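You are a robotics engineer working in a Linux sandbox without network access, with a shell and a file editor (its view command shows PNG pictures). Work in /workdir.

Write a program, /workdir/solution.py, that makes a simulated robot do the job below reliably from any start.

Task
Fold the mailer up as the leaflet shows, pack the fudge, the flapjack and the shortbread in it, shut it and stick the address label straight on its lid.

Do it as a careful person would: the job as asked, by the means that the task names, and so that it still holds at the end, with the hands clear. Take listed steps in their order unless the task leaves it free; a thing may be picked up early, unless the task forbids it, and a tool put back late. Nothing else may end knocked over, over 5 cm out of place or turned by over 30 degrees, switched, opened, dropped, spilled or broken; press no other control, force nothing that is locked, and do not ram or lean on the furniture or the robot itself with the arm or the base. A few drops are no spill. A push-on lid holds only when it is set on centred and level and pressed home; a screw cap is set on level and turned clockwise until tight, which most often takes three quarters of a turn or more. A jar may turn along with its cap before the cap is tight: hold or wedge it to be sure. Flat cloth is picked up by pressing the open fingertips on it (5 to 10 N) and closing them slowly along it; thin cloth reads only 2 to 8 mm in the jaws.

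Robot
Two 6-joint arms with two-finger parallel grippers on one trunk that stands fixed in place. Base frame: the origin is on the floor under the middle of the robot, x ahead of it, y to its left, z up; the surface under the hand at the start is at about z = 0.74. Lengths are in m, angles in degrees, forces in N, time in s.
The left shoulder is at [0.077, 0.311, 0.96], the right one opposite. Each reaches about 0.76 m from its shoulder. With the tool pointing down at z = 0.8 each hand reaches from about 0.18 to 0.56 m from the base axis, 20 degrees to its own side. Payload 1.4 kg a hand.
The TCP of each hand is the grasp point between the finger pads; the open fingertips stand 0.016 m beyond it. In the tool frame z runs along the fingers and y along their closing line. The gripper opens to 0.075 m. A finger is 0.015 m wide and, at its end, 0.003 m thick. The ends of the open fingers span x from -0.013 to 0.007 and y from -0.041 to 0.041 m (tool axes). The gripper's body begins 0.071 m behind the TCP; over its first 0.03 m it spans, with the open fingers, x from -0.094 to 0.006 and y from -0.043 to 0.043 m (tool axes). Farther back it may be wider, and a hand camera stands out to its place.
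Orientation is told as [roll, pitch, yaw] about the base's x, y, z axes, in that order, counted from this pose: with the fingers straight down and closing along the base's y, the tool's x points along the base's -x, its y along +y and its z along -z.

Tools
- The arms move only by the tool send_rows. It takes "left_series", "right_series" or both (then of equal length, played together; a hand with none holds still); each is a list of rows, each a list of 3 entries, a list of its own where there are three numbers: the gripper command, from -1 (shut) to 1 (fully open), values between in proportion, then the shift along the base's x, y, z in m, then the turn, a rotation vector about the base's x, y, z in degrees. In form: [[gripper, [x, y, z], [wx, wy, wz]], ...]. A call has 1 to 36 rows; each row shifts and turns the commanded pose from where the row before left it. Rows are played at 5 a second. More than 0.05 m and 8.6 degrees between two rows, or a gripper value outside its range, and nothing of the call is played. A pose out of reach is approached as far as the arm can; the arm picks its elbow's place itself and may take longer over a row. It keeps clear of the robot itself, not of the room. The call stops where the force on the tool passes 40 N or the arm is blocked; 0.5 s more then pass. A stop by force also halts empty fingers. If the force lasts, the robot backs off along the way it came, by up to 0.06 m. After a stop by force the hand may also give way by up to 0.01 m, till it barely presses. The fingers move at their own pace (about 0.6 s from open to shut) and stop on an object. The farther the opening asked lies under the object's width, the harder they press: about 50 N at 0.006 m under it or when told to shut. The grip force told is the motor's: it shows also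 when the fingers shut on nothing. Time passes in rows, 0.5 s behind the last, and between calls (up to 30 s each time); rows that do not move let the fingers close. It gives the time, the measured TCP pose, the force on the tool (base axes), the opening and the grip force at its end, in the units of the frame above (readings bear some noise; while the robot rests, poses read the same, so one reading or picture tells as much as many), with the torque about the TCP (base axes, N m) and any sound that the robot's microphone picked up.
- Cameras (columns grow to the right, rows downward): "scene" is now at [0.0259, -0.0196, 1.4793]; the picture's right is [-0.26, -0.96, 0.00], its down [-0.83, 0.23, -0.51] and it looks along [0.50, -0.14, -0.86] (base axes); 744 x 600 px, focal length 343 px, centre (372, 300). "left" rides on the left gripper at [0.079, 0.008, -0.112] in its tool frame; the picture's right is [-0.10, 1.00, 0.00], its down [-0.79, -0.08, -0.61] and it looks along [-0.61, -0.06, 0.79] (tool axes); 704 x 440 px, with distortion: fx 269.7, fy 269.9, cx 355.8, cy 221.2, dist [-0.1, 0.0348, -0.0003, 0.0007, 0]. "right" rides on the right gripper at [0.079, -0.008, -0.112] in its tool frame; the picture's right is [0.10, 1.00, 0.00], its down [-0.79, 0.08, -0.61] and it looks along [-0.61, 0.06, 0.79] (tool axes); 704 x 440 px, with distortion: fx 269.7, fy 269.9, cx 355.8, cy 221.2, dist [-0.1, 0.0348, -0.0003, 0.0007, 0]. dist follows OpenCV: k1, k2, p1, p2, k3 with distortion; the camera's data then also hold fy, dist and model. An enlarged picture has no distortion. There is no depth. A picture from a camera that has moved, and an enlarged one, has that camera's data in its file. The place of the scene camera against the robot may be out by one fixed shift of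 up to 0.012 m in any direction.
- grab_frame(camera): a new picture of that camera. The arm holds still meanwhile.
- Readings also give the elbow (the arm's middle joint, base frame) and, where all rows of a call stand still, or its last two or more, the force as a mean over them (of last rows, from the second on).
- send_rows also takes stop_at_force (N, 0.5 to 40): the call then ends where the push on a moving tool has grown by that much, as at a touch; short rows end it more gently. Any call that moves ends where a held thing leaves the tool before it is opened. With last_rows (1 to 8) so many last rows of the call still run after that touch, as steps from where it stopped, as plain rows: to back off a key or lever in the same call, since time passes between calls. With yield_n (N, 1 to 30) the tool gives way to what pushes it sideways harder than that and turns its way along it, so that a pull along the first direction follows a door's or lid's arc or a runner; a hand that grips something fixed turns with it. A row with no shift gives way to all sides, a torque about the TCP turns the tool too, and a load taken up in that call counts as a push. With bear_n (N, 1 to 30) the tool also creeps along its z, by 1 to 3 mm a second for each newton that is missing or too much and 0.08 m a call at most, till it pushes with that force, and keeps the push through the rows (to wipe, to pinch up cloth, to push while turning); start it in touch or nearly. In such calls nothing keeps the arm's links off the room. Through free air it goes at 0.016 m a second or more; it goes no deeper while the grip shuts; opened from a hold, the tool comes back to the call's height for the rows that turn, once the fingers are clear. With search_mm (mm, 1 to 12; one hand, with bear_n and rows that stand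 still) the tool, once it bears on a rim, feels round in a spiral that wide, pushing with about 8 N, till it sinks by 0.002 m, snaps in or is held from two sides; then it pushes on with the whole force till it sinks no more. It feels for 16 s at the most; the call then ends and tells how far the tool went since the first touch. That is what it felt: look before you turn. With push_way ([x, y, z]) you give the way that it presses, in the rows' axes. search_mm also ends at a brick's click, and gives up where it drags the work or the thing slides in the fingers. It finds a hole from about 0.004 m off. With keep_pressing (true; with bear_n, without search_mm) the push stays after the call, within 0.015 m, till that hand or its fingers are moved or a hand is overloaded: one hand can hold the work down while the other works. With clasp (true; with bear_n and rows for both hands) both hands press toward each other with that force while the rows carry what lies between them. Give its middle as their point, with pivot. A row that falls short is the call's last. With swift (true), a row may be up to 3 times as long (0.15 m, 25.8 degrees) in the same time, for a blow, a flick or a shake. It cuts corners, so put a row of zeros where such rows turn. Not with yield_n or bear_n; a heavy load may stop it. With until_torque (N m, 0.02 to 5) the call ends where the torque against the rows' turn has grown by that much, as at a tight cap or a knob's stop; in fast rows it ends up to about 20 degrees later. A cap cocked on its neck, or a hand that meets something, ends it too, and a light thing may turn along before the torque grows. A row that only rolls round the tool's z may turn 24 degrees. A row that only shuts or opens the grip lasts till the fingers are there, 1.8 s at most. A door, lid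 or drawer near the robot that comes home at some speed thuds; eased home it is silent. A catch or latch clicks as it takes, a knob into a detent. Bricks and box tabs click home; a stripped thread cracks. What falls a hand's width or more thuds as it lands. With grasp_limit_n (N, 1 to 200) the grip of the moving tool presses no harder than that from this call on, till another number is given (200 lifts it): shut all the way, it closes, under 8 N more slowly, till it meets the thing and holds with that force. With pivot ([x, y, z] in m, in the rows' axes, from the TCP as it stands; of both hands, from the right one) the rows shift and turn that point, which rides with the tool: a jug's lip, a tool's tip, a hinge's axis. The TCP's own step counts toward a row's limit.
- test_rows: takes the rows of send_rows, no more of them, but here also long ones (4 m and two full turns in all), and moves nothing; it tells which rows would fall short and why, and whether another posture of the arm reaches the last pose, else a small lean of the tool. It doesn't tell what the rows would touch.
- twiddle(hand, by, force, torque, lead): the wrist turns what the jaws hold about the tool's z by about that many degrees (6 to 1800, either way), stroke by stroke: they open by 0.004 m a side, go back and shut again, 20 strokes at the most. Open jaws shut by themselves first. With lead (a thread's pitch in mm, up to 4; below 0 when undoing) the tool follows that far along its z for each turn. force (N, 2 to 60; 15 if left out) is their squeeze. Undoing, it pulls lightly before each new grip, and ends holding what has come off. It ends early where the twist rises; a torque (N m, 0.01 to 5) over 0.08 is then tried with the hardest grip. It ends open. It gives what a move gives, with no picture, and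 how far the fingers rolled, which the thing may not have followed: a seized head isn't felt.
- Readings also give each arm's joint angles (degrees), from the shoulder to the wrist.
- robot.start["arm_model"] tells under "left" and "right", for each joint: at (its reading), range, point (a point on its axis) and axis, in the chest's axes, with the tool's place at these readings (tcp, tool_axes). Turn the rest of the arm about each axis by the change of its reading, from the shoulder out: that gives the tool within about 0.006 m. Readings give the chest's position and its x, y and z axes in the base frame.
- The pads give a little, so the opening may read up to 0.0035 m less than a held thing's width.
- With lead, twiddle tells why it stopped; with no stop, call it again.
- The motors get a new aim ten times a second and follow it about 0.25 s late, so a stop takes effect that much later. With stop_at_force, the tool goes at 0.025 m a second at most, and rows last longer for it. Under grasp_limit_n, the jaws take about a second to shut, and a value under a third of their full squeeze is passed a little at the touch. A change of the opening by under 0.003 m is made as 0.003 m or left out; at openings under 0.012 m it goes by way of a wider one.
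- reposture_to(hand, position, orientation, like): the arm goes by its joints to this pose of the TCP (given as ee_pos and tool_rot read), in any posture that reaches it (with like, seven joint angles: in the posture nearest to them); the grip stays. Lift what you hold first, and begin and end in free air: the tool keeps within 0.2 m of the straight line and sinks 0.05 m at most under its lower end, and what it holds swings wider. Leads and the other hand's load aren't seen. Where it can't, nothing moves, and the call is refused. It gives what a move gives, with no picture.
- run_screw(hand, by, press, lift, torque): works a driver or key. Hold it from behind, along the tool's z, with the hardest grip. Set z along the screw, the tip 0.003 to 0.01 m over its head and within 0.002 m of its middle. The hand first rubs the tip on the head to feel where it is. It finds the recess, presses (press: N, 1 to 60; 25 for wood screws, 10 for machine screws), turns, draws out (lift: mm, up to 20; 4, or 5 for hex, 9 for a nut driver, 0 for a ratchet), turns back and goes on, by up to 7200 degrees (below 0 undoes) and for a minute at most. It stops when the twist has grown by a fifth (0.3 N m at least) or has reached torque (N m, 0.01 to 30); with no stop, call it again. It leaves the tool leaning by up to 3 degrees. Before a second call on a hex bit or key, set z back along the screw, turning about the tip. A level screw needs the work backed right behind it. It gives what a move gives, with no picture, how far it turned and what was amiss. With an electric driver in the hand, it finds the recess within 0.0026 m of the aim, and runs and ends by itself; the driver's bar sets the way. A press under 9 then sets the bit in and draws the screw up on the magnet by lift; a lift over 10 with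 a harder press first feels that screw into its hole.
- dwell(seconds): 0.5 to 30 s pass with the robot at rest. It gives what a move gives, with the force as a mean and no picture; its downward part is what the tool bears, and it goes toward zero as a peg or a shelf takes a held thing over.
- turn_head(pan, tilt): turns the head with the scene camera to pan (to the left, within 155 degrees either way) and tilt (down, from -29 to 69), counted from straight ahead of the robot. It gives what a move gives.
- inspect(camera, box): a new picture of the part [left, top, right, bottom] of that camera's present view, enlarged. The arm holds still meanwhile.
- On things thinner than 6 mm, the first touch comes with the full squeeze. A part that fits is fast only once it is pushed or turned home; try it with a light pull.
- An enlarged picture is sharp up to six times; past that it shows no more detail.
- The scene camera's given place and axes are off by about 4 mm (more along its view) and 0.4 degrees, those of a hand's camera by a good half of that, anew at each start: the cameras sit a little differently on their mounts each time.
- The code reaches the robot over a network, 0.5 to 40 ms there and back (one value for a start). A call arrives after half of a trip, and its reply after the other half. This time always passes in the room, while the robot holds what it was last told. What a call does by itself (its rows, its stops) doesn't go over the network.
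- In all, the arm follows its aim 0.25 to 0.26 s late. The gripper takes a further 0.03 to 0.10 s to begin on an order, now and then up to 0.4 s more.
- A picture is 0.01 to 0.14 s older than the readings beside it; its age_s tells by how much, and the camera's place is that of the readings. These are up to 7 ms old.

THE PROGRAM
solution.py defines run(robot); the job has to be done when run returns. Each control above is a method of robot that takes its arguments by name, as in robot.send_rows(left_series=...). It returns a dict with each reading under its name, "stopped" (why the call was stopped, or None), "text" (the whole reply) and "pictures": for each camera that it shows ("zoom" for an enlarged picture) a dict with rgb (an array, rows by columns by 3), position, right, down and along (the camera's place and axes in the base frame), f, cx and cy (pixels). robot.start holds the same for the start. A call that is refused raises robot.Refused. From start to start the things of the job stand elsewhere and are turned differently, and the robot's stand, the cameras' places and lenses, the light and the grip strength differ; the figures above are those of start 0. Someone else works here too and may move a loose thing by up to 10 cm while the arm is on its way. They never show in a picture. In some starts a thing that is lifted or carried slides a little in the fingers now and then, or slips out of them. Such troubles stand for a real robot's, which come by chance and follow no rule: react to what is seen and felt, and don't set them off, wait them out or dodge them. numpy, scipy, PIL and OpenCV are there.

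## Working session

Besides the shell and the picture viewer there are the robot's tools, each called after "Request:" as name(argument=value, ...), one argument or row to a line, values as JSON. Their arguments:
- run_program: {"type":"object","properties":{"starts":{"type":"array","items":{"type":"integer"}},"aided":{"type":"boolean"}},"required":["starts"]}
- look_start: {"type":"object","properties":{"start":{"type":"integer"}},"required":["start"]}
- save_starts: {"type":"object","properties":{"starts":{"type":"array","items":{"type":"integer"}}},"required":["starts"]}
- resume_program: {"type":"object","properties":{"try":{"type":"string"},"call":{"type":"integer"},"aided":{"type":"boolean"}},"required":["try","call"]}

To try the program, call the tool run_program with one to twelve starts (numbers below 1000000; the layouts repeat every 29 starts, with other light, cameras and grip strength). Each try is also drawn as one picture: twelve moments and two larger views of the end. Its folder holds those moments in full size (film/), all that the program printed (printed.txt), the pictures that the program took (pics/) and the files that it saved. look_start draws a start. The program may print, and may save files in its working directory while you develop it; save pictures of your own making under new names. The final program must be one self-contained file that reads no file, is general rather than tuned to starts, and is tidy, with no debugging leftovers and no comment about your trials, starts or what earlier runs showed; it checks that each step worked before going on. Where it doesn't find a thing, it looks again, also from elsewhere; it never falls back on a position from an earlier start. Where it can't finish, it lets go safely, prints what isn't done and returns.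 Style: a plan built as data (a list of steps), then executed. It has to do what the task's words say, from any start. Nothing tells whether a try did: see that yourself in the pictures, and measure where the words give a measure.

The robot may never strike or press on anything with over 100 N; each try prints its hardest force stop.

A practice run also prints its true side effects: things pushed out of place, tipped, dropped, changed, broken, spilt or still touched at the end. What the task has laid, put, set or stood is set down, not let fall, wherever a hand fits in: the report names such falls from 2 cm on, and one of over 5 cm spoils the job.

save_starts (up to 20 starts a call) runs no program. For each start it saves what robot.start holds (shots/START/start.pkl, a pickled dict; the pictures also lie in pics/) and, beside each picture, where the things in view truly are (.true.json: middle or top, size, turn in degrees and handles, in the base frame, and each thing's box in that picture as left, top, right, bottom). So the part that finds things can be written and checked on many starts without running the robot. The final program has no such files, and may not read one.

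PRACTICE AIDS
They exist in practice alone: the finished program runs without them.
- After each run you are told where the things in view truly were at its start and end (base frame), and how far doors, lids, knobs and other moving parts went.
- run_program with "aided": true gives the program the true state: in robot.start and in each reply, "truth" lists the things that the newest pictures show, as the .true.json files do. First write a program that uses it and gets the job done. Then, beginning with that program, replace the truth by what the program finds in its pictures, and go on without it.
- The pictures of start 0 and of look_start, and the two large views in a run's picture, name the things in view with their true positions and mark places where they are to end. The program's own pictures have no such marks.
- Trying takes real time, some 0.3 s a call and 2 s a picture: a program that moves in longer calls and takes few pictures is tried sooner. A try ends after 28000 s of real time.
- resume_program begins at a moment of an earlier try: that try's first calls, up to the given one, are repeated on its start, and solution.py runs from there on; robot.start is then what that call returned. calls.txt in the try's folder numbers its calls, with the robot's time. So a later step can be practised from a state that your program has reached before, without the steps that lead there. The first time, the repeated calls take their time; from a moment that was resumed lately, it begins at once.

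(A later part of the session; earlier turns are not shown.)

```bash
cd /workdir && ls && wc -l src/*.py && cat e.py && cat mk && cat mall
```

```text
chk.py
d.py
dry.py
e.py
e2.py
fitarm.py
fitbody.py
geo.py
kin.py
lay.py
lay2.py
lf
lg
lg2
lib0.py
lib1.py
lk
lp
lq
mall
mk
mock.py
mont.py
ops.py
pics
pk.py
rect.py
runs
shots
sm
solution.py
spheres.npy
src
src_v1
src_v2
src_v3
st.py
start0
t1.py
t10.py
t11.py
t12.py
t13.py
t14.py
t15.py
t16.py
t17.py
t18.py
t19.py
t2.py
t20.py
t21.py
t22.py
t23.py
t24.py
t3.py
t4.py
t5.py
t6.py
t7.py
t8.py
t9.py
tail.py
vis.py
vt.py
  204 src/a_arm.py
  338 src/b_vis.py
  317 src/c_rig.py
  785 src/d_job.py
  107 src/dev.py
 1751 total
TRIES=3
#!/usr/bin/env python3
"""mk [RUN STATE]: builds the development solution.py, optionally from a saved state"""
import os,sys,glob,base64,pickle
st=None
if len(sys.argv)>2:
    d=glob.glob(f'/workdir/runs/{sys.argv[1]}*/state_{sys.argv[2]}.pkl')[0]; b=open(d,'rb').read(); st=base64.b64encode(b).decode(); print('resume',d.split('/')[3],pickle.loads(b)[0])
open('/workdir/solution.py','w').write(''.join(open('/workdir/'+f).read() for f in('src/a_arm.py','src/b_vis.py','src/c_rig.py','src/d_job.py','src/dev.py',os.environ.get('E','e.py')))+'\nSTATE=%r\nFIRST=%d\n'%(st,int(sys.argv[3]) if len(sys.argv)>3 else int(sys.argv[2])+1 if st and sys.argv[2].isdigit() else 0))
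#!/bin/bash
cd /workdir; OMP_NUM_THREADS=1 python3 mock.py 0 1 2 3 4 5 6 7 8 9 >/tmp/m1 2>&1 & OMP_NUM_THREADS=1 python3 mock.py 10 11 12 13 14 15 16 17 18 19 >/tmp/m2 2>&1; wait; cat /tmp/m1 /tmp/m2 | cut -c1-${1:-330}
```

```bash
cd /workdir && cat src/a_arm.py
```

```text
"""Folds a roll-end mailer, packs three sweets in it, shuts it and labels it.

Lengths are in mm, angles in degrees, forces in N. The mailer's own frame has its origin under the
middle of its base, X to the right, Y toward the lid and Z up.
"""
import copy
import re
from collections import namedtuple
from contextlib import suppress

import cv2
import numpy as np
from scipy.spatial.transform import Rotation

X, Y, Z = np.eye(3)
SIDE = {'left': -1, 'right': 1}
OTHER = {'left': 'right', 'right': 'left'}


class Trouble(Exception):
    """A step did not work."""


def V(*values):
    return np.array(values, float)


def sin(degrees):
    return np.sin(np.radians(degrees))


def cos(degrees):
    return np.cos(np.radians(degrees))


def atan(y, x):
    return np.degrees(np.arctan2(y, x))


def norm(v):
    return float(np.linalg.norm(v))


def unit(v):
    return np.asarray(v, float) / norm(v)


def cross(a, b):
    return V(a[1] * b[2] - a[2] * b[1], a[2] * b[0] - a[0] * b[2], a[0] * b[1] - a[1] * b[0])


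def spin(axis, degrees):
    k = np.array([[0, -axis[2], axis[1]], [axis[2], 0, -axis[0]], [-axis[1], axis[0], 0]])
    return np.eye(3) + sin(degrees) * k + (1 - cos(degrees)) * k @ k


def Rw(vector):
    return Rotation.from_rotvec(vector, degrees=True).as_matrix()


def wof(R):
    return Rotation.from_matrix(R).as_rotvec(degrees=True)


def axes(z, x):
    """Tool axes with the fingers along z and the hand's camera toward x."""
    z = unit(z)
    x = unit(x - z * (x @ z))
    return np.c_[x, cross(z, x), z]


# ---------------------------------------------------------------- the arms
UPPER_ARM, FOREARM, WRIST, HAND, HAND_OFFSET = 264, 252.2, 73.9, 166.1, 44.7
JOINT_RANGE = np.array([[-148, 173], [-88, 118], [2, 175], [-87, 87], [3, 177], [-117, 117]])
SERVO = V(80, 80, 80, 20, 10, 10) * 1e3 * np.pi / 180      # N mm for each degree of lag
GEARS = V(40, 40, 40, 2.5, 2.5, 2.5) * 1e3                 # N mm for each degree that the motors do not read
STRETCH = 14                                               # this near its full reach the arm is not where it reads
TRUNK = V(164, 869)                                        # the hands keep ahead of this x or above this z
TIP = V(-2, 0, 16)
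OPEN = 75


def arm_shape(hand, p, R):
    """Joint angles, spare reach, and a point and an axis for each joint, with the TCP at p."""
    s, z = SIDE[hand], R[:, 2]
    root, knuckle = V(60, -300 * s, 960), p - z * HAND - R[:, 0] * HAND_OFFSET
    pan = atan(knuckle[1] - root[1], knuckle[0] - root[0])
    ahead, left = V(cos(pan), sin(pan), 0), V(-sin(pan), cos(pan), 0)
    u = unit(z - left * (z @ left))
    shoulder, wrist = root + 20 * ahead, knuckle - u * WRIST
    r, height = (wrist - shoulder) @ ahead, wrist[2] - shoulder[2]
    spare = UPPER_ARM + FOREARM - np.hypot(r, height)
    span = min(np.hypot(r, height), UPPER_ARM + FOREARM - 1e-3)
    rise = atan(height, r) + np.degrees(np.arccos(np.clip((UPPER_ARM ** 2 + span ** 2 - FOREARM ** 2) / (2 * UPPER_ARM * span), -1, 1)))
    elbow = shoulder + UPPER_ARM * (ahead * cos(rise) + Z * sin(rise))
    dip = atan(elbow[2] - wrist[2], (wrist - elbow) @ ahead)
    k = cross(u, left)
    joints = V(s * pan, 90 - rise, 13.8 + rise + dip, atan(-u[2], u @ ahead) - dip - 13.76,
               90 - s * np.degrees(np.arcsin(np.clip(z @ left, -1, 1))), s * atan(R[:, 0] @ cross(k, z), -R[:, 0] @ k))
    return joints, spare, np.array([root, shoulder, elbow, wrist, knuckle, knuckle]), np.array([Z, left, left, left, k, z])


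def jacobian(hand, p, R, point):
    """Shift of the point and turn of the tool for a degree of each joint."""
    _, _, points, directions = arm_shape(hand, p, R)
    return np.r_[np.cross(directions, point - points).T * np.pi / 180, directions.T]


def bent(hand, p, R, change):
    """The pose after each joint has turned by so many degrees."""
    _, _, points, directions = arm_shape(hand, p, R)
    for point, direction, angle in reversed(list(zip(points, directions, change))):
        turn = spin(direction, angle)
        p, R = point + turn @ (p - point), turn @ R
    return p, R


class Aim(namedtuple('Aim', 'point R width at force', defaults=(0, TIP, np.zeros(3)))):
    """The tool's point `at` is to lie at `point`, with axes R and that opening, and to push with `force`."""

    def tcp(self):
        return self.point - self.R @ self.at

    def about(self, at):
        return self._replace(point=self.tcp() + self.R @ at, at=at)

    def moved(self, by, **changes):
        return self._replace(point=self.point + by, **changes)

    def toward(self, other, u):
        start = self.about(other.at)
        return Aim(start.point + u * (other.point - start.point), Rw(u * wof(other.R @ self.R.T)) @ self.R,
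                   self.width + u * (other.width - self.width), other.at, self.force + u * (other.force - self.force))


class Arm:
    """Keeps apart where a hand truly is, what its motors read and what they are told."""

    def __init__(self, hand, reading):
        self.hand = hand
        self.offsets, self.mount, self.trim = np.zeros(6), np.zeros(6), np.zeros(6)
        self.aim = Aim(np.zeros(3), np.eye(3), reading[hand + '_gripper_width'] * 1e3)
        self.take(reading)
        self.restart()

    def take(self, reading):
        turn = Rotation.from_euler('xyz', reading[self.hand + '_tool_rot'], degrees=True).as_matrix()
        self.read = np.array(reading[self.hand + '_ee_pos']) * 1e3, turn @ np.diag([-1., 1, -1])
        self.width = reading[self.hand + '_gripper_width'] * 1e3
        self.squeeze = reading[self.hand + '_grasp_force']
        self.force = np.array(reading[self.hand + '_force'])

    def restart(self):
        self.told, self.trim = self.read, np.zeros(6)
        self.aim = self.aim._replace(force=np.zeros(3))
        self.aim = self.now()

    def torques(self, aim):
        return jacobian(self.hand, aim.tcp(), aim.R, aim.point)[:3].T @ aim.force * 180 / np.pi

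    def now(self, at=None):
        """Where the hand truly is."""
        at = self.aim.at if at is None else at
        load = self.torques(self.aim) / GEARS if self.aim.force.any() else 0
        p, R = bent(self.hand, *self.read, self.offsets - load)
        return self.aim._replace(point=p + R @ at, R=R, at=at)

    def order(self, aim):
        """The pose to tell the motors, so that the hand truly meets the aim and pushes as it says; the wrist may give up a few degrees."""
        s = SIDE[self.hand]
        p, R = bent(self.hand, aim.tcp(), aim.R, self.trim - self.offsets + self.torques(aim) * (1 / SERVO + 1 / GEARS))
        for _ in range(3):
            joints = arm_shape(self.hand, p, R)[0]
            over = np.clip(np.clip(joints, *JOINT_RANGE.T) - joints, -4, 4) * V(0, 0, 0, 1, -s, s)
            if over.any():
                eased = bent(self.hand, p, R, over)[1]
                p, R = p + (R - eased) @ aim.at, eased
        return p, R

    def ease(self, aim):
        """How far the aim lies inside the arm's reach, its joints' ranges and the room that the trunk leaves it; roughly in degrees."""
        p, R = self.order(aim)
        joints, spare, _, _ = arm_shape(self.hand, p, R)
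        half = max(43, aim.width / 2 + 32)
        hull = p + np.array([(x, y, z) for x, y, z in ((-94, half, -71), (6, half, -71), (-94, 43, -101), (101, 16, -116)) for y in (y, -y)]) @ R.T
        return min((spare - STRETCH) / 2, (joints - JOINT_RANGE[:, 0]).min(), (JOINT_RANGE[:, 1] - joints).min(), (hull[:, ::2] - TRUNK).max(1).min() / 1.5)

    def between(self, a, b, u):
        """The aim part of the way from a to b. Wide turns go as the joints would, which keeps the wrist in its range."""
        aim, s = a.toward(b, u), SIDE[self.hand]
        if u < 1 and norm(wof(b.R @ a.R.T)) > 35:
            change = arm_shape(self.hand, b.tcp(), b.R)[0] - arm_shape(self.hand, a.tcp(), a.R)[0]
            return aim._replace(R=bent(self.hand, a.tcp(), a.R, u * change * V(s, 1, 1, 1, -s, s))[1])
        return aim

    def miss(self):
        now = self.now()
        return np.r_[self.aim.point - now.point, wof(self.aim.R @ now.R.T)]

    def retrim(self):
        J = jacobian(self.hand, self.aim.tcp(), self.aim.R, self.aim.point) * V(1, 1, 1, 3, 3, 3)[:, None]
        self.trim = np.clip(self.trim + .8 * np.linalg.solve(J.T @ J + .2 * np.eye(6), J.T @ (self.miss() * V(1, 1, 1, 3, 3, 3))), -4, 4)
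```

```bash
cd /workdir && cat src/b_vis.py
```

```text
# ---------------------------------------------------------------- the mailer's shape
CARD = 3.0
TABLE = 740.0
FRONT, BACK = -61.3, 61.3


def mirrored(half):
    return half + [(-x, y) for x, y in reversed(half)]


def blank_panels():
    """name: (parent, hinge point, direction from the hinge outward, outline), all as the blank lies flat."""
    notch = [(10 * cos(a), -130 + 10 * sin(a)) for a in (0, 30, 60, 80)]
    corner = [(62.3 + 20 * cos(a), 292 + 20 * sin(a)) for a in (0, 30, 60, 90)]
    panels = {
        'base': (None, (0, 0), (0, 1), mirrored([(98.3, -61.3), (98.3, 61.3)])),
        'front': ('base', (0, -61.3), (0, -1), mirrored([(95, -61.3), (95, -130)] + notch)),
        'back': ('base', (0, 61.3), (0, 1), mirrored([(95, 61.3), (95, 131)])),
        'lid': ('back', (0, 131), (0, 1), mirrored([(86.8, 131), (86.8, 249.4)])),
        'flap': ('lid', (0, 249.4), (0, 1), mirrored([(82.3, 249.4)] + corner)),
    }
    ear = [(95, 128.5), (130.6, 124.5), (152.9, 112), (152.9, 67), (149.4, 63.5), (95, 63.5)]
    wing = [(86.8, 242.5), (146.8, 221), (146.8, 183.5), (134, 165), (121.6, 149.3), (106.7, 138), (94.3, 134), (86.8, 134)]
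    for side, s in (('R', 1), ('L', -1)):
        for name, parent, x, outline in (
                ('fear', 'front', 95, [(u, -v) for u, v in ear]), ('bear', 'back', 95, ear), ('wing', 'lid', 86.8, wing),
                ('outer', 'base', 98.3, [(98.3, -62.5), (167.3, -62.5), (167.3, 62.5), (98.3, 62.5)]),
                ('top', 'outer' + side, 167.3, [(167.3, -61), (174.2, -61), (174.2, 61), (167.3, 61)]),
                ('inner', 'top' + side, 174.2, [(174.2, -58.8), (241.5, -55.8), (241.5, 55.8), (174.2, 58.8)])):
            panels[name + side] = (parent, (s * x, 0), (s, 0), [(s * u, v) for u, v in outline])
    return panels


PANELS = blank_panels()
NAMES = list(PANELS)
FLAT = dict.fromkeys(NAMES[1:] + ['z', 'roll', 'pitch'], 0.)
SLOTS = [[(sx * x, sy * y) for x, y in ((89.4, 19.6), (94.3, 19.6), (94.3, 44.9), (89.4, 44.9))] for sx in (1, -1) for sy in (1, -1)]


def panel_masks():
    masks = np.zeros((len(NAMES), 700, 700), np.uint8)
    for mask, name in zip(masks, NAMES):
        cv2.fillPoly(mask, [np.int32((np.array(PANELS[name][3]) + 350) * 16)], 1, shift=4)
    return masks


MASKS = panel_masks()


def edge_samples(step=7.0):
    """Points on the cut edges and creases: panel, place on the flat blank, outward normal, and the crease's child panel (-1: cut)."""
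    rows = []
    for k, name in enumerate(NAMES):
        for hole, outline in enumerate([PANELS[name][3]] + (SLOTS if name == 'base' else [])):
            outline = np.array(outline, float)
            sense = np.sign(cv2.contourArea(np.float32(outline), True)) * (-1 if hole else 1)
            for a, b in zip(outline, np.roll(outline, -1, 0)):
                length = np.linalg.norm(b - a)
                normal = sense * V(b[1] - a[1], a[0] - b[0]) / length
                count = max(1, round(length / step))
                for u in (np.arange(count) + .5) / count:
                    p = a + u * (b - a)
                    x, y = np.int32(np.round(p + normal * 1.5 + 350))
                    joined = [j for j in np.flatnonzero(MASKS[:, y, x]) if j != k and not hole
                              and (PANELS[NAMES[j]][0] == name or PANELS[name][0] == NAMES[j])]
                    rows.append((k, *p, *normal, max(joined[0], k) if joined else -1))
    rows = np.array(rows)
    zero = np.zeros((len(rows), 1))
    return rows[:, 0].astype(int), np.c_[rows[:, 1:3], zero], np.c_[rows[:, 3:5], zero], rows[:, 5].astype(int)


EDGE_PANEL, EDGE_POINT, EDGE_NORMAL, EDGE_CREASE = edge_samples()


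def place_panels(box):
    """Rotation and shift of every panel in the base frame. A box is its place, its roll, its pitch on the front crease and its crease angles."""
    turn, pitch = spin(Z, box['yaw']) @ spin(Y, box['roll']), spin(X, box['pitch'])
    Rs, ts = [turn @ pitch], [V(box['x'], box['y'], TABLE + box['z']) + turn @ (Z * CARD / 2 + (Y - pitch @ Y) * FRONT)]
    for name in NAMES[1:]:
        parent, (hx, hy), (ox, oy), _ = PANELS[name]
        j, hinge, fold = NAMES.index(parent), V(hx, hy, 0), spin((oy, -ox, 0), box[name])
        Rs.append(Rs[j] @ fold)
        ts.append(ts[j] + Rs[j] @ (hinge - fold @ hinge))
    return np.array(Rs), np.array(ts)


def first_hit(Rs, ts, eye, rays):
    """Distance along each ray to the nearest panel, and that panel."""
    e = np.einsum('kji,kj->ki', Rs, eye - ts)[:, None]
    d = np.einsum('kji,nj->kni', Rs, rays)
    far = -e[..., 2] / np.where(abs(d[..., 2]) < 1e-6, 1e-6, d[..., 2])
    xy = np.clip(np.round(e[..., :2] + far[..., None] * d[..., :2] + 350), 0, 699).astype(int)
    far[(far < 0) | (MASKS[np.arange(len(Rs))[:, None], xy[..., 1], xy[..., 0]] == 0)] = np.inf
    return far.min(0), far.argmin(0)


# ---------------------------------------------------------------- pictures
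class View:
    """A picture with its camera; lengths in mm."""

    def __init__(self, pic):
        self.eye = np.array(pic['position']) * 1e3
        u, _, w = np.linalg.svd(np.array([pic['right'], pic['down'], pic['along']], float))
        self.R = u @ w
        self.f = V(pic['f'], pic.get('fy') or pic['f'])
        self.centre = V(pic['cx'], pic['cy']) - .5
        self.dist = pic['dist'] if pic.get('dist') is not None else [0] * 5
        self.rgb = np.asarray(pic['rgb'])
        c = np.log(cv2.GaussianBlur(np.float32(self.rgb), (0, 0), .7) + 6)
        self.light, self.warm = c @ np.float32([.35, .5, .15]), c[..., 0] - c[..., 2]

    def project(self, points, shift=np.zeros(6)):
        d = (points - self.eye - shift[:3]) @ (self.R @ Rw(shift[3:]).T).T
        z = np.maximum(d[..., 2], 1)
        x, y = np.clip(d[..., 0] / z, -5, 5), np.clip(d[..., 1] / z, -5, 5)
        k1, k2, p1, p2, k3 = self.dist
        r2 = x * x + y * y
        s = 1 + r2 * (k1 + r2 * (k2 + r2 * k3))
        return np.stack([x * s + 2 * p1 * x * y + p2 * (r2 + 2 * x * x), y * s + p1 * (r2 + 2 * y * y) + 2 * p2 * x * y], -1) * self.f + self.centre

    def move(self, shift):
        self.eye, self.R = self.eye + shift[:3], self.R @ Rw(shift[3:]).T

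    def inside(self, uv, margin=4):
        return (uv > margin).all(-1) & (uv < V(*self.rgb.shape[1::-1]) - margin - 1).all(-1)

    def sample(self, image, uv):
        uv = np.float32(uv).reshape(len(uv), -1, 2)
        return cv2.remap(image, uv[..., 0], uv[..., 1], cv2.INTER_LINEAR, borderMode=cv2.BORDER_REPLICATE)


def visible_edges(view, box):
    """The edge samples that the view can see: index, place on the panel, and what sort of mark each makes."""
    Rs, ts = place_panels(box)
    R, t = Rs[EDGE_PANEL], ts[EDGE_PANEL]
    p = np.einsum('nij,nj->ni', R, EDGE_POINT) + t
    out = np.einsum('nij,nj->ni', R, EDGE_NORMAL)
    ray = p - view.eye
    far = np.linalg.norm(ray, axis=1)
    ray /= far[:, None]
    across = np.cross(np.cross(R[:, :, 2], out), ray)
    across *= (np.sign((across * out).sum(1)) / np.linalg.norm(across, axis=1).clip(1e-6))[:, None]
    bend = np.array([0] + [abs(box[n]) for n in NAMES[1:]] + [999])[EDGE_CREASE]
    front = np.sign(-(ray * R[:, :, 2]).sum(1))
    lift = np.where(bend == 999, np.sign((across * R[:, :, 2]).sum(1)), front) * CARD / 2
    inner_far, inner = first_hit(Rs, ts, view.eye, ray - across * (2 / far)[:, None])
    outer_far, _ = first_hit(Rs, ts, view.eye, ray + across * (4 / far)[:, None])
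    good = (inner == EDGE_PANEL) & np.isfinite(inner_far) & (abs((ray * R[:, :, 2]).sum(1)) > .12) & view.inside(view.project(p))
    good &= (bend > 12) | (EDGE_CREASE == EDGE_PANEL)
    kind = np.where(bend <= 12, 2, np.isfinite(outer_far) * 1)
    return np.flatnonzero(good), (EDGE_POINT + lift[:, None] * Z)[good], across[good], kind[good]


def edge_evidence(view, uv, normal, kind, reach):
    """How much each place along each sample's normal looks like that sample's edge."""
    steps = np.arange(-reach - 8, reach + 9)
    along = np.c_[-normal[:, 1], normal[:, 0]]
    grid = uv[:, None, None] + steps[:, None] * normal[:, None, None] + V(-3, -1.5, 0, 1.5, 3)[:, None, None] * along[:, None, None]
    light, warm = (view.sample(image, grid).reshape(grid.shape[:3]).mean(1) for image in (view.light, view.warm))

    def mean(profile, a, b):
        return sum(profile[:, 8 + k:len(steps) - 8 + k] for k in range(a, b + 1)) / (b - a + 1)

    def soft(x):
        return x * x / (1 + x * x)

    sharp = abs(mean(light, 1, 2) - mean(light, -2, -1) - .3 * (mean(light, 4, 5) - mean(light, -5, -4)))
    tint = mean(warm, 1, 4) - mean(warm, -4, -1)
    groove = np.minimum(mean(light, 5, 7), mean(light, -7, -5)) - mean(light, -1, 1)
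    card = mean(warm, -6, -3)
    usual = np.median(card[:, reach][card[:, reach] > .25]) if (card[:, reach] > .25).any() else .5
    clear = (np.minimum(card, mean(warm, 5, 8)) > usual - .3) & (card < usual + .25)
    score = np.choose(kind[:, None], [.75 * soft(np.maximum(tint, 0) / .09) + .35 * soft(sharp / .08), .8 * soft(sharp / .07), .5 * soft(np.maximum(groove, 0) / .035)])
    raw = np.choose(kind[:, None], [np.maximum(tint, 0) / .09 + .5 * sharp / .08, sharp / .07, groove])
    peak = np.ones_like(score, bool)
    peak[:, 1:-1] = (raw[:, 1:-1] >= raw[:, :-2]) & (raw[:, 1:-1] >= raw[:, 2:])
    peak[:, [0, -1]] = False
    a, b, c = np.roll(raw, 1, 1), raw, np.roll(raw, -1, 1)
    place = steps[8:-8] + np.clip(.5 * (a - c) / np.minimum(a - 2 * b + c, -1e-9), -.5, .5)
    return score * clear * peak, place, clear[:, reach]


CAMERA = ('ex', 'ey', 'ez', 'wx', 'wy', 'wz')


def fit(view, box, slack, widths=(10, 6, 3, 1.5, 1.2)):
    """Pulls the model onto the picture's edges. slack: how far each free number may be off. Gives the box, the camera's shift, the share of edges found and each number's doubt."""
    keys, sigma = list(slack), V(*slack.values())
    x = np.zeros(len(keys))

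    def state(x):
        change = dict(zip(keys, x))
        return {k: v + change.get(k, 0) for k, v in box.items()}, V(*[change.get(k, 0) for k in CAMERA])

    def places(x, index, local):
        moved, shift = state(x)
        Rs, ts = place_panels(moved)
        return np.einsum('nij,nj->ni', Rs[EDGE_PANEL[index]], local) + ts[EDGE_PANEL[index]], shift

    for width in widths:
        moved, shift = state(x)
        seen = copy.copy(view)
        seen.move(shift)
        index, local, across, kind = visible_edges(seen, moved)
        if len(index) < 10:
            return moved, shift, 0., dict(slack)
        p, _ = places(x, index, local)
        uv = seen.project(p)
        tangent = seen.project(p + np.cross(across, p - seen.eye) / 300) - uv
        normal = np.c_[-tangent[:, 1], tangent[:, 0]] / np.linalg.norm(tangent, axis=1).clip(1e-9)[:, None]
        normal *= np.sign(((seen.project(p + across) - uv) * normal).sum(1))[:, None]
        score, place, clear = edge_evidence(view, uv, normal, kind, int(3 * width) + 2)
        J = np.array([((view.project(*places(x + e * .1, index, local)) - uv) * normal).sum(1) / .1 for e in np.eye(len(x))]).T
        dx = np.zeros(len(x))
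        for _ in range(8):
            w = score ** 2 * np.exp(-.5 * ((place - (J @ dx)[:, None]) / width) ** 2)
            total = w.sum(1)
            aim, trust = (w * place).sum(1) / (total + 1e-9), total / (total + .08)
            H = J.T @ (J * trust[:, None]) / (4 * width ** 2) + np.diag(sigma ** -2)
            dx = np.linalg.solve(H, J.T @ (trust * aim) / (4 * width ** 2) - x / sigma ** 2)
        x += dx
    return (*state(x), trust[clear].sum() / max(clear.sum(), 30), dict(zip(keys, np.sqrt(np.diag(np.linalg.inv(H))))))


def ranked(view, boxes, slack, widths):
    """Each of these boxes fitted, with its share of edges found; the best first."""
    return sorted((fit(view, box, slack, widths)[:3:2] for box in boxes), key=lambda each: -each[1])


def plan_view(view, image, height, step=4):
    """The picture as seen from straight above, at that height: the image, and the base-frame place of each cell."""
    places = np.stack(np.meshgrid(np.arange(60, 900, step), np.arange(-700, 700, step), [height], indexing='ij'), -1)[:, :, 0].astype(float)
    uv = view.project(places)
    return np.where(view.inside(uv, 0), view.sample(image, uv), 0), places


def search_blank(view):
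    """The place and turn at which the flat blank best covers the card-coloured part of the table."""
    warm, places = plan_view(view, view.warm, TABLE + CARD)
    wood = np.percentile(warm[(warm > .35) & (abs(places[..., 1]) < 450)], 70)
    card, table = (np.float32(np.exp(-((warm - level) / .12) ** 2)) for level in (wood - .27, wood))
    card, table = (cv2.copyMakeBorder(image, 90, 90, 90, 90, cv2.BORDER_CONSTANT) for image in (card, table))
    best = -np.inf, None
    for yaw in range(-141, -38, 3):
        shape = np.zeros((181, 181), np.float32)
        for *_, outline in PANELS.values():
            cv2.fillPoly(shape, [np.int32((np.array(outline) @ spin(Z, yaw)[:2, :2].T / 4 + 90)[:, ::-1] * 16)], 1, shift=4)
        rim = cv2.dilate(shape, np.ones((13, 13))) - shape
        score = cv2.matchTemplate(card - table, shape - 1.5 * rim, cv2.TM_CCORR)
        cell = np.unravel_index(score.argmax(), score.shape)
        if score[cell] > best[0]:
            best = score[cell], dict(x=places[cell][0], y=places[cell][1], yaw=float(yaw))
    return best[1]


# ---------------------------------------------------------------- the sweets and the label
SWEET = V(90, 48, 16)
BOARD = 8.0
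LABEL = V(90, 60, 0)
FEEDER = V(118, 120, 75)
# For each carton, the mix of log red, green and blue that sets it off from wood, card and white, and by how much.
TINTS = {'fudge': (V(1, -2, 1), .23), 'flapjack': (V(-.7, 1.7, -1), .19), 'shortbread': (V(-1, .7, .3), .37)}
Found = namedtuple('Found', 'middle way misfit')


class Plan:
    """Part of a picture as seen from straight above, at one height."""

    def __init__(self, view, centre, radius, height, step=1.5):
        steps = np.arange(-radius, radius, step)
        self.view, self.step = view, step
        self.places = np.stack(np.meshgrid(centre[0] + steps, centre[1] + steps, [height], indexing='ij'), -1)[:, :, 0]
        uv = view.project(self.places)
        self.seen = view.inside(uv, 1) & ((self.places - view.eye) @ view.R[2] > 20)
        self.logs = np.log(cv2.GaussianBlur(view.sample(np.float32(view.rgb), uv), (0, 0), 1) + 6)
        self.wood = self.seen & (self.logs @ V(1, 0, -1) > .3)

    def over_wood(self, mix):
        """By how much each cell exceeds the table's wood in that mix of log red, green and blue."""
        return (self.logs - (np.median(self.logs[self.wood], 0) if self.wood.any() else 0)) @ mix

    def blocks(self, mask, size):
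        """The patches of the mask that are outlined like a block of that size with its top at this height; the best first."""
        mask = cv2.morphologyEx(cv2.morphologyEx(np.uint8(mask & self.seen), cv2.MORPH_OPEN, np.ones((2, 2))), cv2.MORPH_CLOSE, np.ones((5, 5)))
        directions = np.array([(cos(a), sin(a)) for a in range(0, 360, 10)])
        A, yaws = np.c_[directions, np.ones(len(directions))], np.arange(0, 180, .5)
        reaches = np.array([abs(directions @ spin(Z, yaw)[:2, :2]) @ size[:2] / 2 for yaw in yaws]).T
        top, eye, found = self.places[0, 0, 2], self.view.eye, []
        for outline in cv2.findContours(mask, cv2.RETR_EXTERNAL, cv2.CHAIN_APPROX_NONE)[0]:
            if .55 < cv2.contourArea(cv2.convexHull(outline)) * self.step ** 2 / size[0] / size[1] < 2.5:
                points = self.places[outline[:, 0, 1], outline[:, 0, 0], :2]
                foot = (eye[:2] - points.mean(0)) * size[2] / (eye[2] - top + size[2])
                rest = ((points @ directions.T).max(0) - np.maximum(directions @ foot, 0))[:, None] - reaches
                x = np.linalg.lstsq(A, rest, rcond=None)[0]
                misfit = np.hypot(np.std(rest - A @ x, 0), (x[2] + 1) / 2)
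                k = misfit.argmin()
                found.append(Found(V(x[0, k], x[1, k], top - size[2] / 2), V(cos(yaws[k]), sin(yaws[k]), 0), misfit[k]))
        return sorted((each for each in found if each.misfit < 3.5), key=lambda each: each.misfit)


def find_sweet(view, name, centre, radius, floor):
    plan, (mix, contrast) = Plan(view, centre, radius, floor + SWEET[2]), TINTS[name]
    return next(iter(plan.blocks((plan.over_wood(mix) > contrast) & (plan.logs.max(-1) > np.log(50)), SWEET)), None)


def share_inside(view, name, frame):
    """How much of that sweet's top shows inside the mailer."""
    plan, (mix, contrast) = Plan(view, frame.origin, 190, TABLE + CARD + SWEET[2]), TINTS[name]
    inside = (abs((plan.places - frame.origin) @ frame.R)[..., :2] < (92, 62)).all(-1)
    return (inside & (plan.over_wood(mix) > contrast) & (plan.logs.max(-1) > np.log(35))).sum() * plan.step ** 2 / SWEET[0] / SWEET[1]


def label_cells(plan):
    """The white label with its print filled in; the feeder's thin bright bar is left out."""
    white = cv2.morphologyEx(np.uint8((plan.over_wood(V(-.5, 0, 1.5)) > .55) & (plan.over_wood(V(1, 0, 0)) > -.3)), cv2.MORPH_CLOSE, np.ones((5, 5)))
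    cv2.fillPoly(white, cv2.findContours(white, cv2.RETR_EXTERNAL, cv2.CHAIN_APPROX_NONE)[0], 1)
    return cv2.morphologyEx(white, cv2.MORPH_OPEN, cv2.getStructuringElement(cv2.MORPH_ELLIPSE, (9, 9))) > 0


def find_label(view, centre, radius, height):
    """The label, with its way pointing from the robot."""
    plan = Plan(view, centre, radius, height)
    for found in plan.blocks(label_cells(plan), LABEL):
        return found._replace(way=found.way * np.sign(found.way[0]))


def hanging_label(view, tip, R, droop):
    """For a label that hangs from a fingertip at that slope: how far aside its middle line runs, and by how much it is turned, in the axes R."""
    view, slope = copy.copy(view), spin(R[:, 0], -droop)
    view.eye, view.R = tip + (view.eye - tip) @ slope, view.R @ slope
    plan = Plan(view, tip, 110, tip[2], 1.2)
    x, y, _ = ((plan.places[label_cells(plan)] - tip) @ R).T
    near = (abs(x) < 60) & (y < 100)
    end = y[near].max() if near.any() else 0
    band = near & (end - 52 < y) & (y < end - 14)
    if .85 < band.sum() * plan.step ** 2 / 38 / LABEL[1] < 1.15:
        lean, aside = np.polyfit(y[band] - end + 68, x[band], 1)
        return aside, -atan(lean, 1)
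```

```bash
cd /workdir && cat src/c_rig.py
```

```text
class Frame:
    """The frame of a panel of the mailer: as the mailer's own while all lies flat, and folded along with the panel."""

    def __init__(self, box, panel='base'):
        self.R, middle = (each[NAMES.index(panel)] for each in place_panels(box))
        self.origin = middle - self.R[:, 2] * CARD / 2

    def out(self, aim):
        return aim._replace(point=self.origin + self.R @ aim.point, R=self.R @ aim.R, force=self.R @ aim.force)

    def into(self, aim):
        return aim._replace(point=(aim.point - self.origin) @ self.R, R=self.R.T @ aim.R, force=aim.force @ self.R)


def frame_at(x, y, yaw=-90):
    return Frame(dict(FLAT, x=x, y=y, yaw=yaw))


ROOM = frame_at(0, 0)
Block = namedtuple('Block', 'middle way size')      # a thing that stands on the table; its size along its way, across it and up
# Hand poses for calibration: distance ahead, distance aside, height, lean aside, lean ahead, roll.
LOOKOUTS = ((410, 110, 145, 40, 10, 235), (340, 155, 125, 35, -20, 215), (420, 130, 130, -10, -10, 190),
            (385, 185, 130, 40, 10, 100), (310, 150, 145, 10, -25, 65))


class Rig:
    """Moves the hands and keeps track of the mailer."""

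    def __init__(self, robot):
        self.robot = robot
        self.arm = {hand: Arm(hand, robot.start) for hand in SIDE}
        self.box, self.overview, self.scene_shift = None, None, np.zeros(6)
        self.grips, self.blocks, self.rolled, self.clicks = {}, [], [], 0

    @property
    def frame(self):
        return Frame(dict(self.box, z=0, roll=0, pitch=0))

    def on(self, panel, aim, **changes):
        """An aim at the flat blank, carried along with that panel."""
        return self.frame.into(Frame(dict(self.box, **changes), panel).out(aim))

    def aim(self, hand):
        return self.frame.into(self.arm[hand].aim)

    def now(self, hand, at=None):
        return self.frame.into(self.arm[hand].now(at))

    def ease(self, hand, aims, frame=None):
        frame = frame or self.frame
        return min(self.arm[hand].ease(frame.out(aim)) for aim in aims)

    def outline(self):
        """Points on the mailer's edges, in its own frame."""
        Rs, ts = place_panels(dict(self.box, x=0, y=0, yaw=0))
        return (np.einsum('nij,nj->ni', Rs[EDGE_PANEL], EDGE_POINT) + ts[EDGE_PANEL] - TABLE * Z)[::2]

    def room(self, points, x, y, yaw=-90):
        """How near these points of the mailer's frame come to the other things, with the mailer at that place."""
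        points, least = points @ spin(Z, yaw).T + V(x, y, 0), np.inf
        for middle, way, size in self.blocks:
            beside = abs((points - middle) @ np.c_[way, cross(Z, way)]) - size[:2] / 2
            least = min(least, np.maximum(beside.max(1), points[:, 2] - size[2]).min())
        return least

    def lane(self, x, wish, points=()):
        """The y near the wished one that leaves room for the mailer and for those points of its frame."""
        points = np.array([*self.outline(), *points])
        return float(min(range(-144, 164, 4), key=lambda y: 12 * max(0, 16 - self.room(points, x, y)) + abs(y - wish)))

    def waypoint(self, start, end):
        """A place (x, y, yaw) between two others by which the mailer best passes the other things."""
        points = self.outline()

        def cost(via):
            places = [a + u * (b - a) for a, b in ((start, via), (via, end)) for u in (.33, .67, 1)]
            return sum(max(0, 8 - self.room(points, *place)) ** 2 for place in places) + norm(via - (start + end) / 2)

        vias = [start + (end - start) * V(.5, .5, turned) + V(ahead, aside, 0)
                for ahead in (0, -25, 25) for aside in (0, -20, 20, -45, 45) for turned in (.5, .15, .85)]
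        return min((via for via in vias if via[0] >= min(start[0], end[0], 320)), key=cost)

    def take(self, reply):
        for arm in self.arm.values():
            arm.take(reply)
        self.clicks += str(reply.get('heard')).count('click')
        return reply

    def move(self, paths, frame=None, step=35, turn=7, rest=0, **options):
        """Leads each hand through its aims, both in time with each other; step and turn are the most for one row."""
        frame = frame or self.frame
        aims = {hand: [self.arm[hand].aim] for hand in paths}
        for k in range(max(map(len, paths.values()))):
            legs = {hand: (aims[hand][-1], frame.out(path[min(k, len(path) - 1)])) for hand, path in paths.items()}
            count = int(np.ceil(max(max(norm(b.point - a.about(b.at).point) / step, norm(wof(b.R @ a.R.T)) / turn, .1) for a, b in legs.values())))
            for hand, (a, b) in legs.items():
                aims[hand] += [self.arm[hand].between(a, b, (j + 1) / count) for j in range(count)]
        queue = [dict(zip(aims, now)) for now in zip(*aims.values())][1:]
        queue += queue[-1:] * rest
        while queue:
            rows, done = self.rows(queue)
            reply = self.take(self.robot.send_rows(**{hand + '_series': [row[hand] for row in rows] for hand in queue[0]}, **options))
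            stop = reply['stopped'] or ('out of reach' in reply['text'] and 'out of reach')
            if stop:
                row = re.search(r'row (\d+)', reply['text'])
                done = done[:int(row.group(1)) if row else 1]
            for hand, arm in self.arm.items():
                arm.aim = queue[done[-1]].get(hand, arm.aim)
                arm.told = arm.read if stop else arm.order(arm.aim) if hand in queue[0] else arm.told
            queue = queue[done[-1] + 1:]
            short = re.findall(r'short by ([\d.]+) m and ([\d.]+) deg', reply['text'])
            slight = stop == 'out of reach' and short and (np.array(short, float) < (.008, 7)).all()
            if stop and not slight and 'left the tool' not in stop:
                for arm in self.arm.values():
                    arm.restart()
                raise Trouble('the arm was stopped: ' + stop)
        if any(not self.arm[hand].aim.width and not 1 < self.arm[hand].width < 6 for hand in self.grips):
            raise Trouble('the mailer is not in the jaws')

    def rows(self, queue):
        """The rows of one call that lead through the first aims of the queue, and the aim that each row leads to."""
        told, rows, done = {hand: self.arm[hand].told for hand in queue[0]}, [], []
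        for k, aims in enumerate(queue):
            goal = {hand: self.arm[hand].order(aim) for hand, aim in aims.items()}
            steps = {hand: (goal[hand][0] - told[hand][0], wof(goal[hand][1] @ told[hand][1].T)) for hand in aims}
            parts = int(max(max(norm(shift) / 49, norm(swing) / 8.5) for shift, swing in steps.values())) + 1
            if len(rows) + parts > 36:
                break
            rows += [{hand: [float(np.clip(aims[hand].width / OPEN * 2 - 1, -1, 1)), (shift / parts / 1e3).tolist(), (swing / parts).tolist()]
                      for hand, (shift, swing) in steps.items()}] * parts
            done += [k] * parts
            told = goal
        return rows, done

    def settle(self, *hands, within=1.5):
        """Takes out what the hands hang short of their aims."""
        for _ in range(3):
            off = [hand for hand in hands if norm(self.arm[hand].miss() * V(1, 1, 1, 2, 2, 2)) > within]
            if not off:
                return
            for hand in off:
                self.arm[hand].retrim()
            self.move({hand: [ROOM.into(self.arm[hand].aim)] for hand in off}, ROOM, rest=1)

    def forget_trim(self, *hands):
        for hand in hands:
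            self.arm[hand].trim = np.zeros(6)

    def insist(self, hand, way, within=3, most=8, slacken=True):
        """Pushes harder, or less hard, along that way till the hand is level with its aim."""
        extra = 0
        for _ in range(4):
            short = (self.aim(hand).point - self.now(hand).point) @ way
            more = np.clip(extra + short * (.25 + .25 * way[2] ** 2), -most * slacken, most) - extra
            if abs(short) < within or abs(more) < .3:
                break
            extra, aims = extra + more, {each: [self.aim(each)] for each in SIDE}
            try:
                self.move({hand: [self.aim(hand)._replace(force=self.aim(hand).force + more * way)]}, rest=1)
            except Trouble:
                return self.move(aims, rest=1)

    def check_card(self, what, *hands):
        """Makes sure that these hands have shut on card, and hard."""
        for wide in (14, 20, 14):
            weak = [hand for hand in hands if self.arm[hand].squeeze < 25]
            if weak:
                self.move({hand: [self.aim(hand)._replace(width=width) for width in (wide, wide, wide, 0)] for hand in weak}, rest=3, grasp_limit_n=200)
        if not all(1 < self.arm[hand].width < 5 and self.arm[hand].squeeze > 25 for hand in hands):
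            raise Trouble(f'{what} is not firmly in the jaws')

    def attach(self, hand, panel):
        """Notes where the jaws have shut on an upright panel, and that the panel now lies between them."""
        held = Frame(self.box, panel)
        normal, now = held.R[:, 2] * V(1, 1, 0), self.arm[hand].now()
        self.shift(normal * (held.into(now).point[2] - CARD / 2) / (normal @ normal) @ self.frame.R)
        self.grips[hand] = panel, Frame(self.box, panel).into(now._replace(R=self.arm[hand].aim.R))

    def carry(self, hand, **changes):
        return self.on(*self.grips[hand], **changes)

    def shift(self, by):
        self.box['x'], self.box['y'] = (self.frame.origin + self.frame.R @ by)[:2]

    def park(self, *hands):
        hands = hands or SIDE
        self.forget_trim(*hands)
        self.move({hand: [Aim(V(SIDE[hand] * 360, 290, 210), axes(-Z, V(SIDE[hand], -1, 0)))] for hand in hands}, ROOM)

    def stand_aside(self, *hands):
        self.forget_trim(*hands)
        self.move({hand: [Aim(V(SIDE[hand] * 500, 210, 230), axes(-Z, V(SIDE[hand], -1, 0)))] for hand in hands}, ROOM)

    def withdraw(self):
        """Lets go, and takes the hands out of the work along their fingers."""
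        self.grips.clear()
        for hand, arm in self.arm.items():
            arm.restart()
            free = ROOM.into(arm.aim)._replace(width=max(arm.aim.width, min(arm.width + 16, OPEN)))
            out = free.moved(-70 * free.R[:, 2])
            for path in ([free] * 4, [out], [out.moved((210 - out.point[2]) * Z)]) * int(free.point[2] < 190):
                try:
                    self.move({hand: path}, ROOM, step=20)
                except Trouble:
                    with suppress(Trouble):
                        self.move({hand: [ROOM.into(arm.aim).moved(V(0, 20 * np.sign(450 - arm.aim.point[0]), 20))]}, ROOM)
        for hand in SIDE:
            with suppress(Trouble):
                self.park(hand)

    # ------------------------------------------------------------ looking
    def scene(self):
        self.overview = self.robot.grab_frame(camera='scene')['pictures']['scene']
        view = View(self.overview)
        view.move(self.scene_shift)
        return view

    def zoom(self, centre, radius):
        """An enlarged scene picture round that place of the base frame."""
        wide = View(self.overview)
        u, v = wide.project(centre)
        half = min(wide.f[0] * radius / ((centre - wide.eye) @ wide.R[2]), 290)
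        u, v = np.clip(u, half * 1.24, wide.rgb.shape[1] - half * 1.24), np.clip(v, half, wide.rgb.shape[0] - half)
        view = View(self.robot.inspect(camera='scene', box=[int(u - half * 1.24), int(v - half), int(u + half * 1.24), int(v + half)])['pictures']['zoom'])
        view.move(self.scene_shift)
        return view

    def hand_view(self, hand, corrected=True):
        view, arm = View(self.robot.grab_frame(camera=hand)['pictures'][hand]), self.arm[hand]
        if corrected:
            (p, R), now = arm.read, arm.now(np.zeros(3))
            view.eye = now.point + now.R @ ((view.eye - p) @ R + arm.mount[:3])
            view.R = view.R @ R @ Rw(arm.mount[3:]).T @ now.R.T
        return view

    def find_blank(self, **slack):
        box = {**FLAT, **(self.box or {}), **search_blank(self.scene())}
        view = self.zoom(Frame(box).out(Aim(V(0, 80, 0), np.eye(3))).point, 290)
        box, shift, share, _ = fit(view, box, dict(x=20, y=20, yaw=4, **slack), (12, 8, 5, 3, 1.5, 1.2))
        if share < .45:
            raise Trouble('the flat mailer is not to be seen')
        self.box, self.scene_shift = box, self.scene_shift + shift
        return share

    def look(self, guesses=({},), **slack):
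        """Brings the mailer's place and the named angles up to date from the scene camera, by the guess that fits best."""
        def best(places):
            view = self.zoom(Frame(places[0]).out(Aim(V(0, 40, 70), np.eye(3))).point, 250)
            return ranked(view, [dict(place, **guess) for place in places for guess in guesses], {'x': 10, 'y': 10, 'yaw': 3, **slack}, (12, 8, 5, 3, 1.5, 1.2))[0]

        box, share = best([self.box])
        if share < .52 and not self.grips:
            moved, better = best(self.places_round(dict(self.box, **guesses[0])))
            box, share = (moved, better) if better > share + .06 else (box, share)
        self.box = box
        return share

    def places_round(self, box):
        """The likeliest places of the mailer all round the one where it was."""
        view = self.zoom(self.frame.origin + self.frame.R @ V(0, 40, 70), 330)
        places = [dict(box, x=box['x'] + ahead, y=box['y'] + aside, yaw=box['yaw'] + turn)
                  for ahead in range(-105, 106, 35) for aside in range(-105, 106, 35) for turn in (-14, 0, 14)]
        return [place for place, _ in ranked(view, places, dict(x=25, y=25, yaw=8), (16, 10, 6, 3))[:4]]

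    def look_down(self, hand, guesses=({},), **slack):
        """As look, but with the hand's camera, if that sees enough."""
        box, share = ranked(self.hand_view(hand), [dict(self.box, **guess) for guess in guesses], {'x': 6, 'y': 6, 'yaw': 2, **slack}, (16, 10, 6, 3, 1.5, 1.2))[0]
        if share > .38:
            self.box = box

    def search(self, what, hand, finder, centre, radius):
        """Looks for a thing with the scene camera, and then from above with that hand's."""
        found = finder(self.scene(), centre, radius)
        found = found and finder(self.zoom(found.middle, 130), found.middle, 110)
        for ahead, aside in ((0, 0), (-90, 60), (40, -110)):
            if not found:
                self.move({hand: [Aim(V(-centre[1] + SIDE[hand] * aside, 400 + ahead, 200), spin(X, 10) @ axes(-Z, -Y), OPEN)]}, ROOM, rest=1)
                found = finder(self.hand_view(hand), centre, radius)
        if not found:
            raise Trouble(f'the {what} is not to be seen')
        return found

    def wait(self, seconds):
        self.take(self.robot.dwell(seconds=seconds))

    def calibrate(self):
        """Learns each joint's reading error, and where the cameras sit, from hand pictures of the flat mailer."""
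        weights, lines, values = V(1, 1, 1, 5, 5, 5), [], []
        centre = V(self.box['x'], self.box['y'], TABLE)
        for ahead, aside, height, lean, pitch, roll in LOOKOUTS:
            self.move({hand: [Aim(V(s * aside - .7 * self.box['y'], ahead, height),
                                  spin(Y, s * lean) @ spin(X, -pitch) @ axes(-Z, V(s * sin(roll), cos(roll), 0)), at=np.zeros(3))]
                       for hand, s in SIDE.items()}, ROOM, rest=1)
            for k, hand in enumerate(SIDE):
                view, (p, R) = self.hand_view(hand, False), self.arm[hand].read
                _, shift, share, doubt = fit(view, self.box, dict(ex=10, ey=10, ez=8, wx=4, wy=4, wz=4), (24, 16, 10, 10, 6, 6, 3, 3, 1.5, 1.2))
                if share > .42 and max(doubt.values()) < 2.5:
                    line = np.zeros((6, 27))
                    line[:, 12 * k:12 * k + 12] = np.c_[jacobian(hand, p, R, view.eye), np.kron(np.eye(2), R)]
                    line[:, 24:] = -np.c_[np.r_[X, 0, 0, 0], np.r_[Y, 0, 0, 0], np.r_[cross(Z, view.eye - centre) * np.pi / 180, Z]]
                    lines.append(line * weights[:, None])
                    values.append(shift * weights)
        A, b = np.array(lines), np.array(values)
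        spread = np.r_[np.tile([.6, .6, .6, 3, 3, 3, 2.5, 2.5, 2.5, .25, .25, .25], 2), 10, 10, .4]
        if min(A[:, 0, 0].astype(bool).sum(), A[:, 0, 12].astype(bool).sum()) < 4:
            raise Trouble('the hand cameras did not see the mailer')
        x = np.linalg.solve(np.einsum('nij,nik->jk', A, A) + np.diag(spread ** -2.), np.einsum('nij,ni->j', A, b))
        if np.sqrt(np.mean((A @ x - b) ** 2)) > 1.6:
            raise Trouble('the hand pictures do not agree')
        for k, arm in enumerate(self.arm.values()):
            arm.offsets, arm.mount = x[12 * k:12 * k + 6], x[12 * k + 6:12 * k + 12]
            arm.aim = arm.now()
        eye = View(self.overview).eye + self.scene_shift[:3]
        self.scene_shift += np.r_[V(*x[24:26], 0) + cross(Z, eye - centre) * np.radians(x[26]), 0, 0, x[26]]
        self.box.update(x=self.box['x'] + x[24], y=self.box['y'] + x[25], yaw=self.box['yaw'] + x[26])
```

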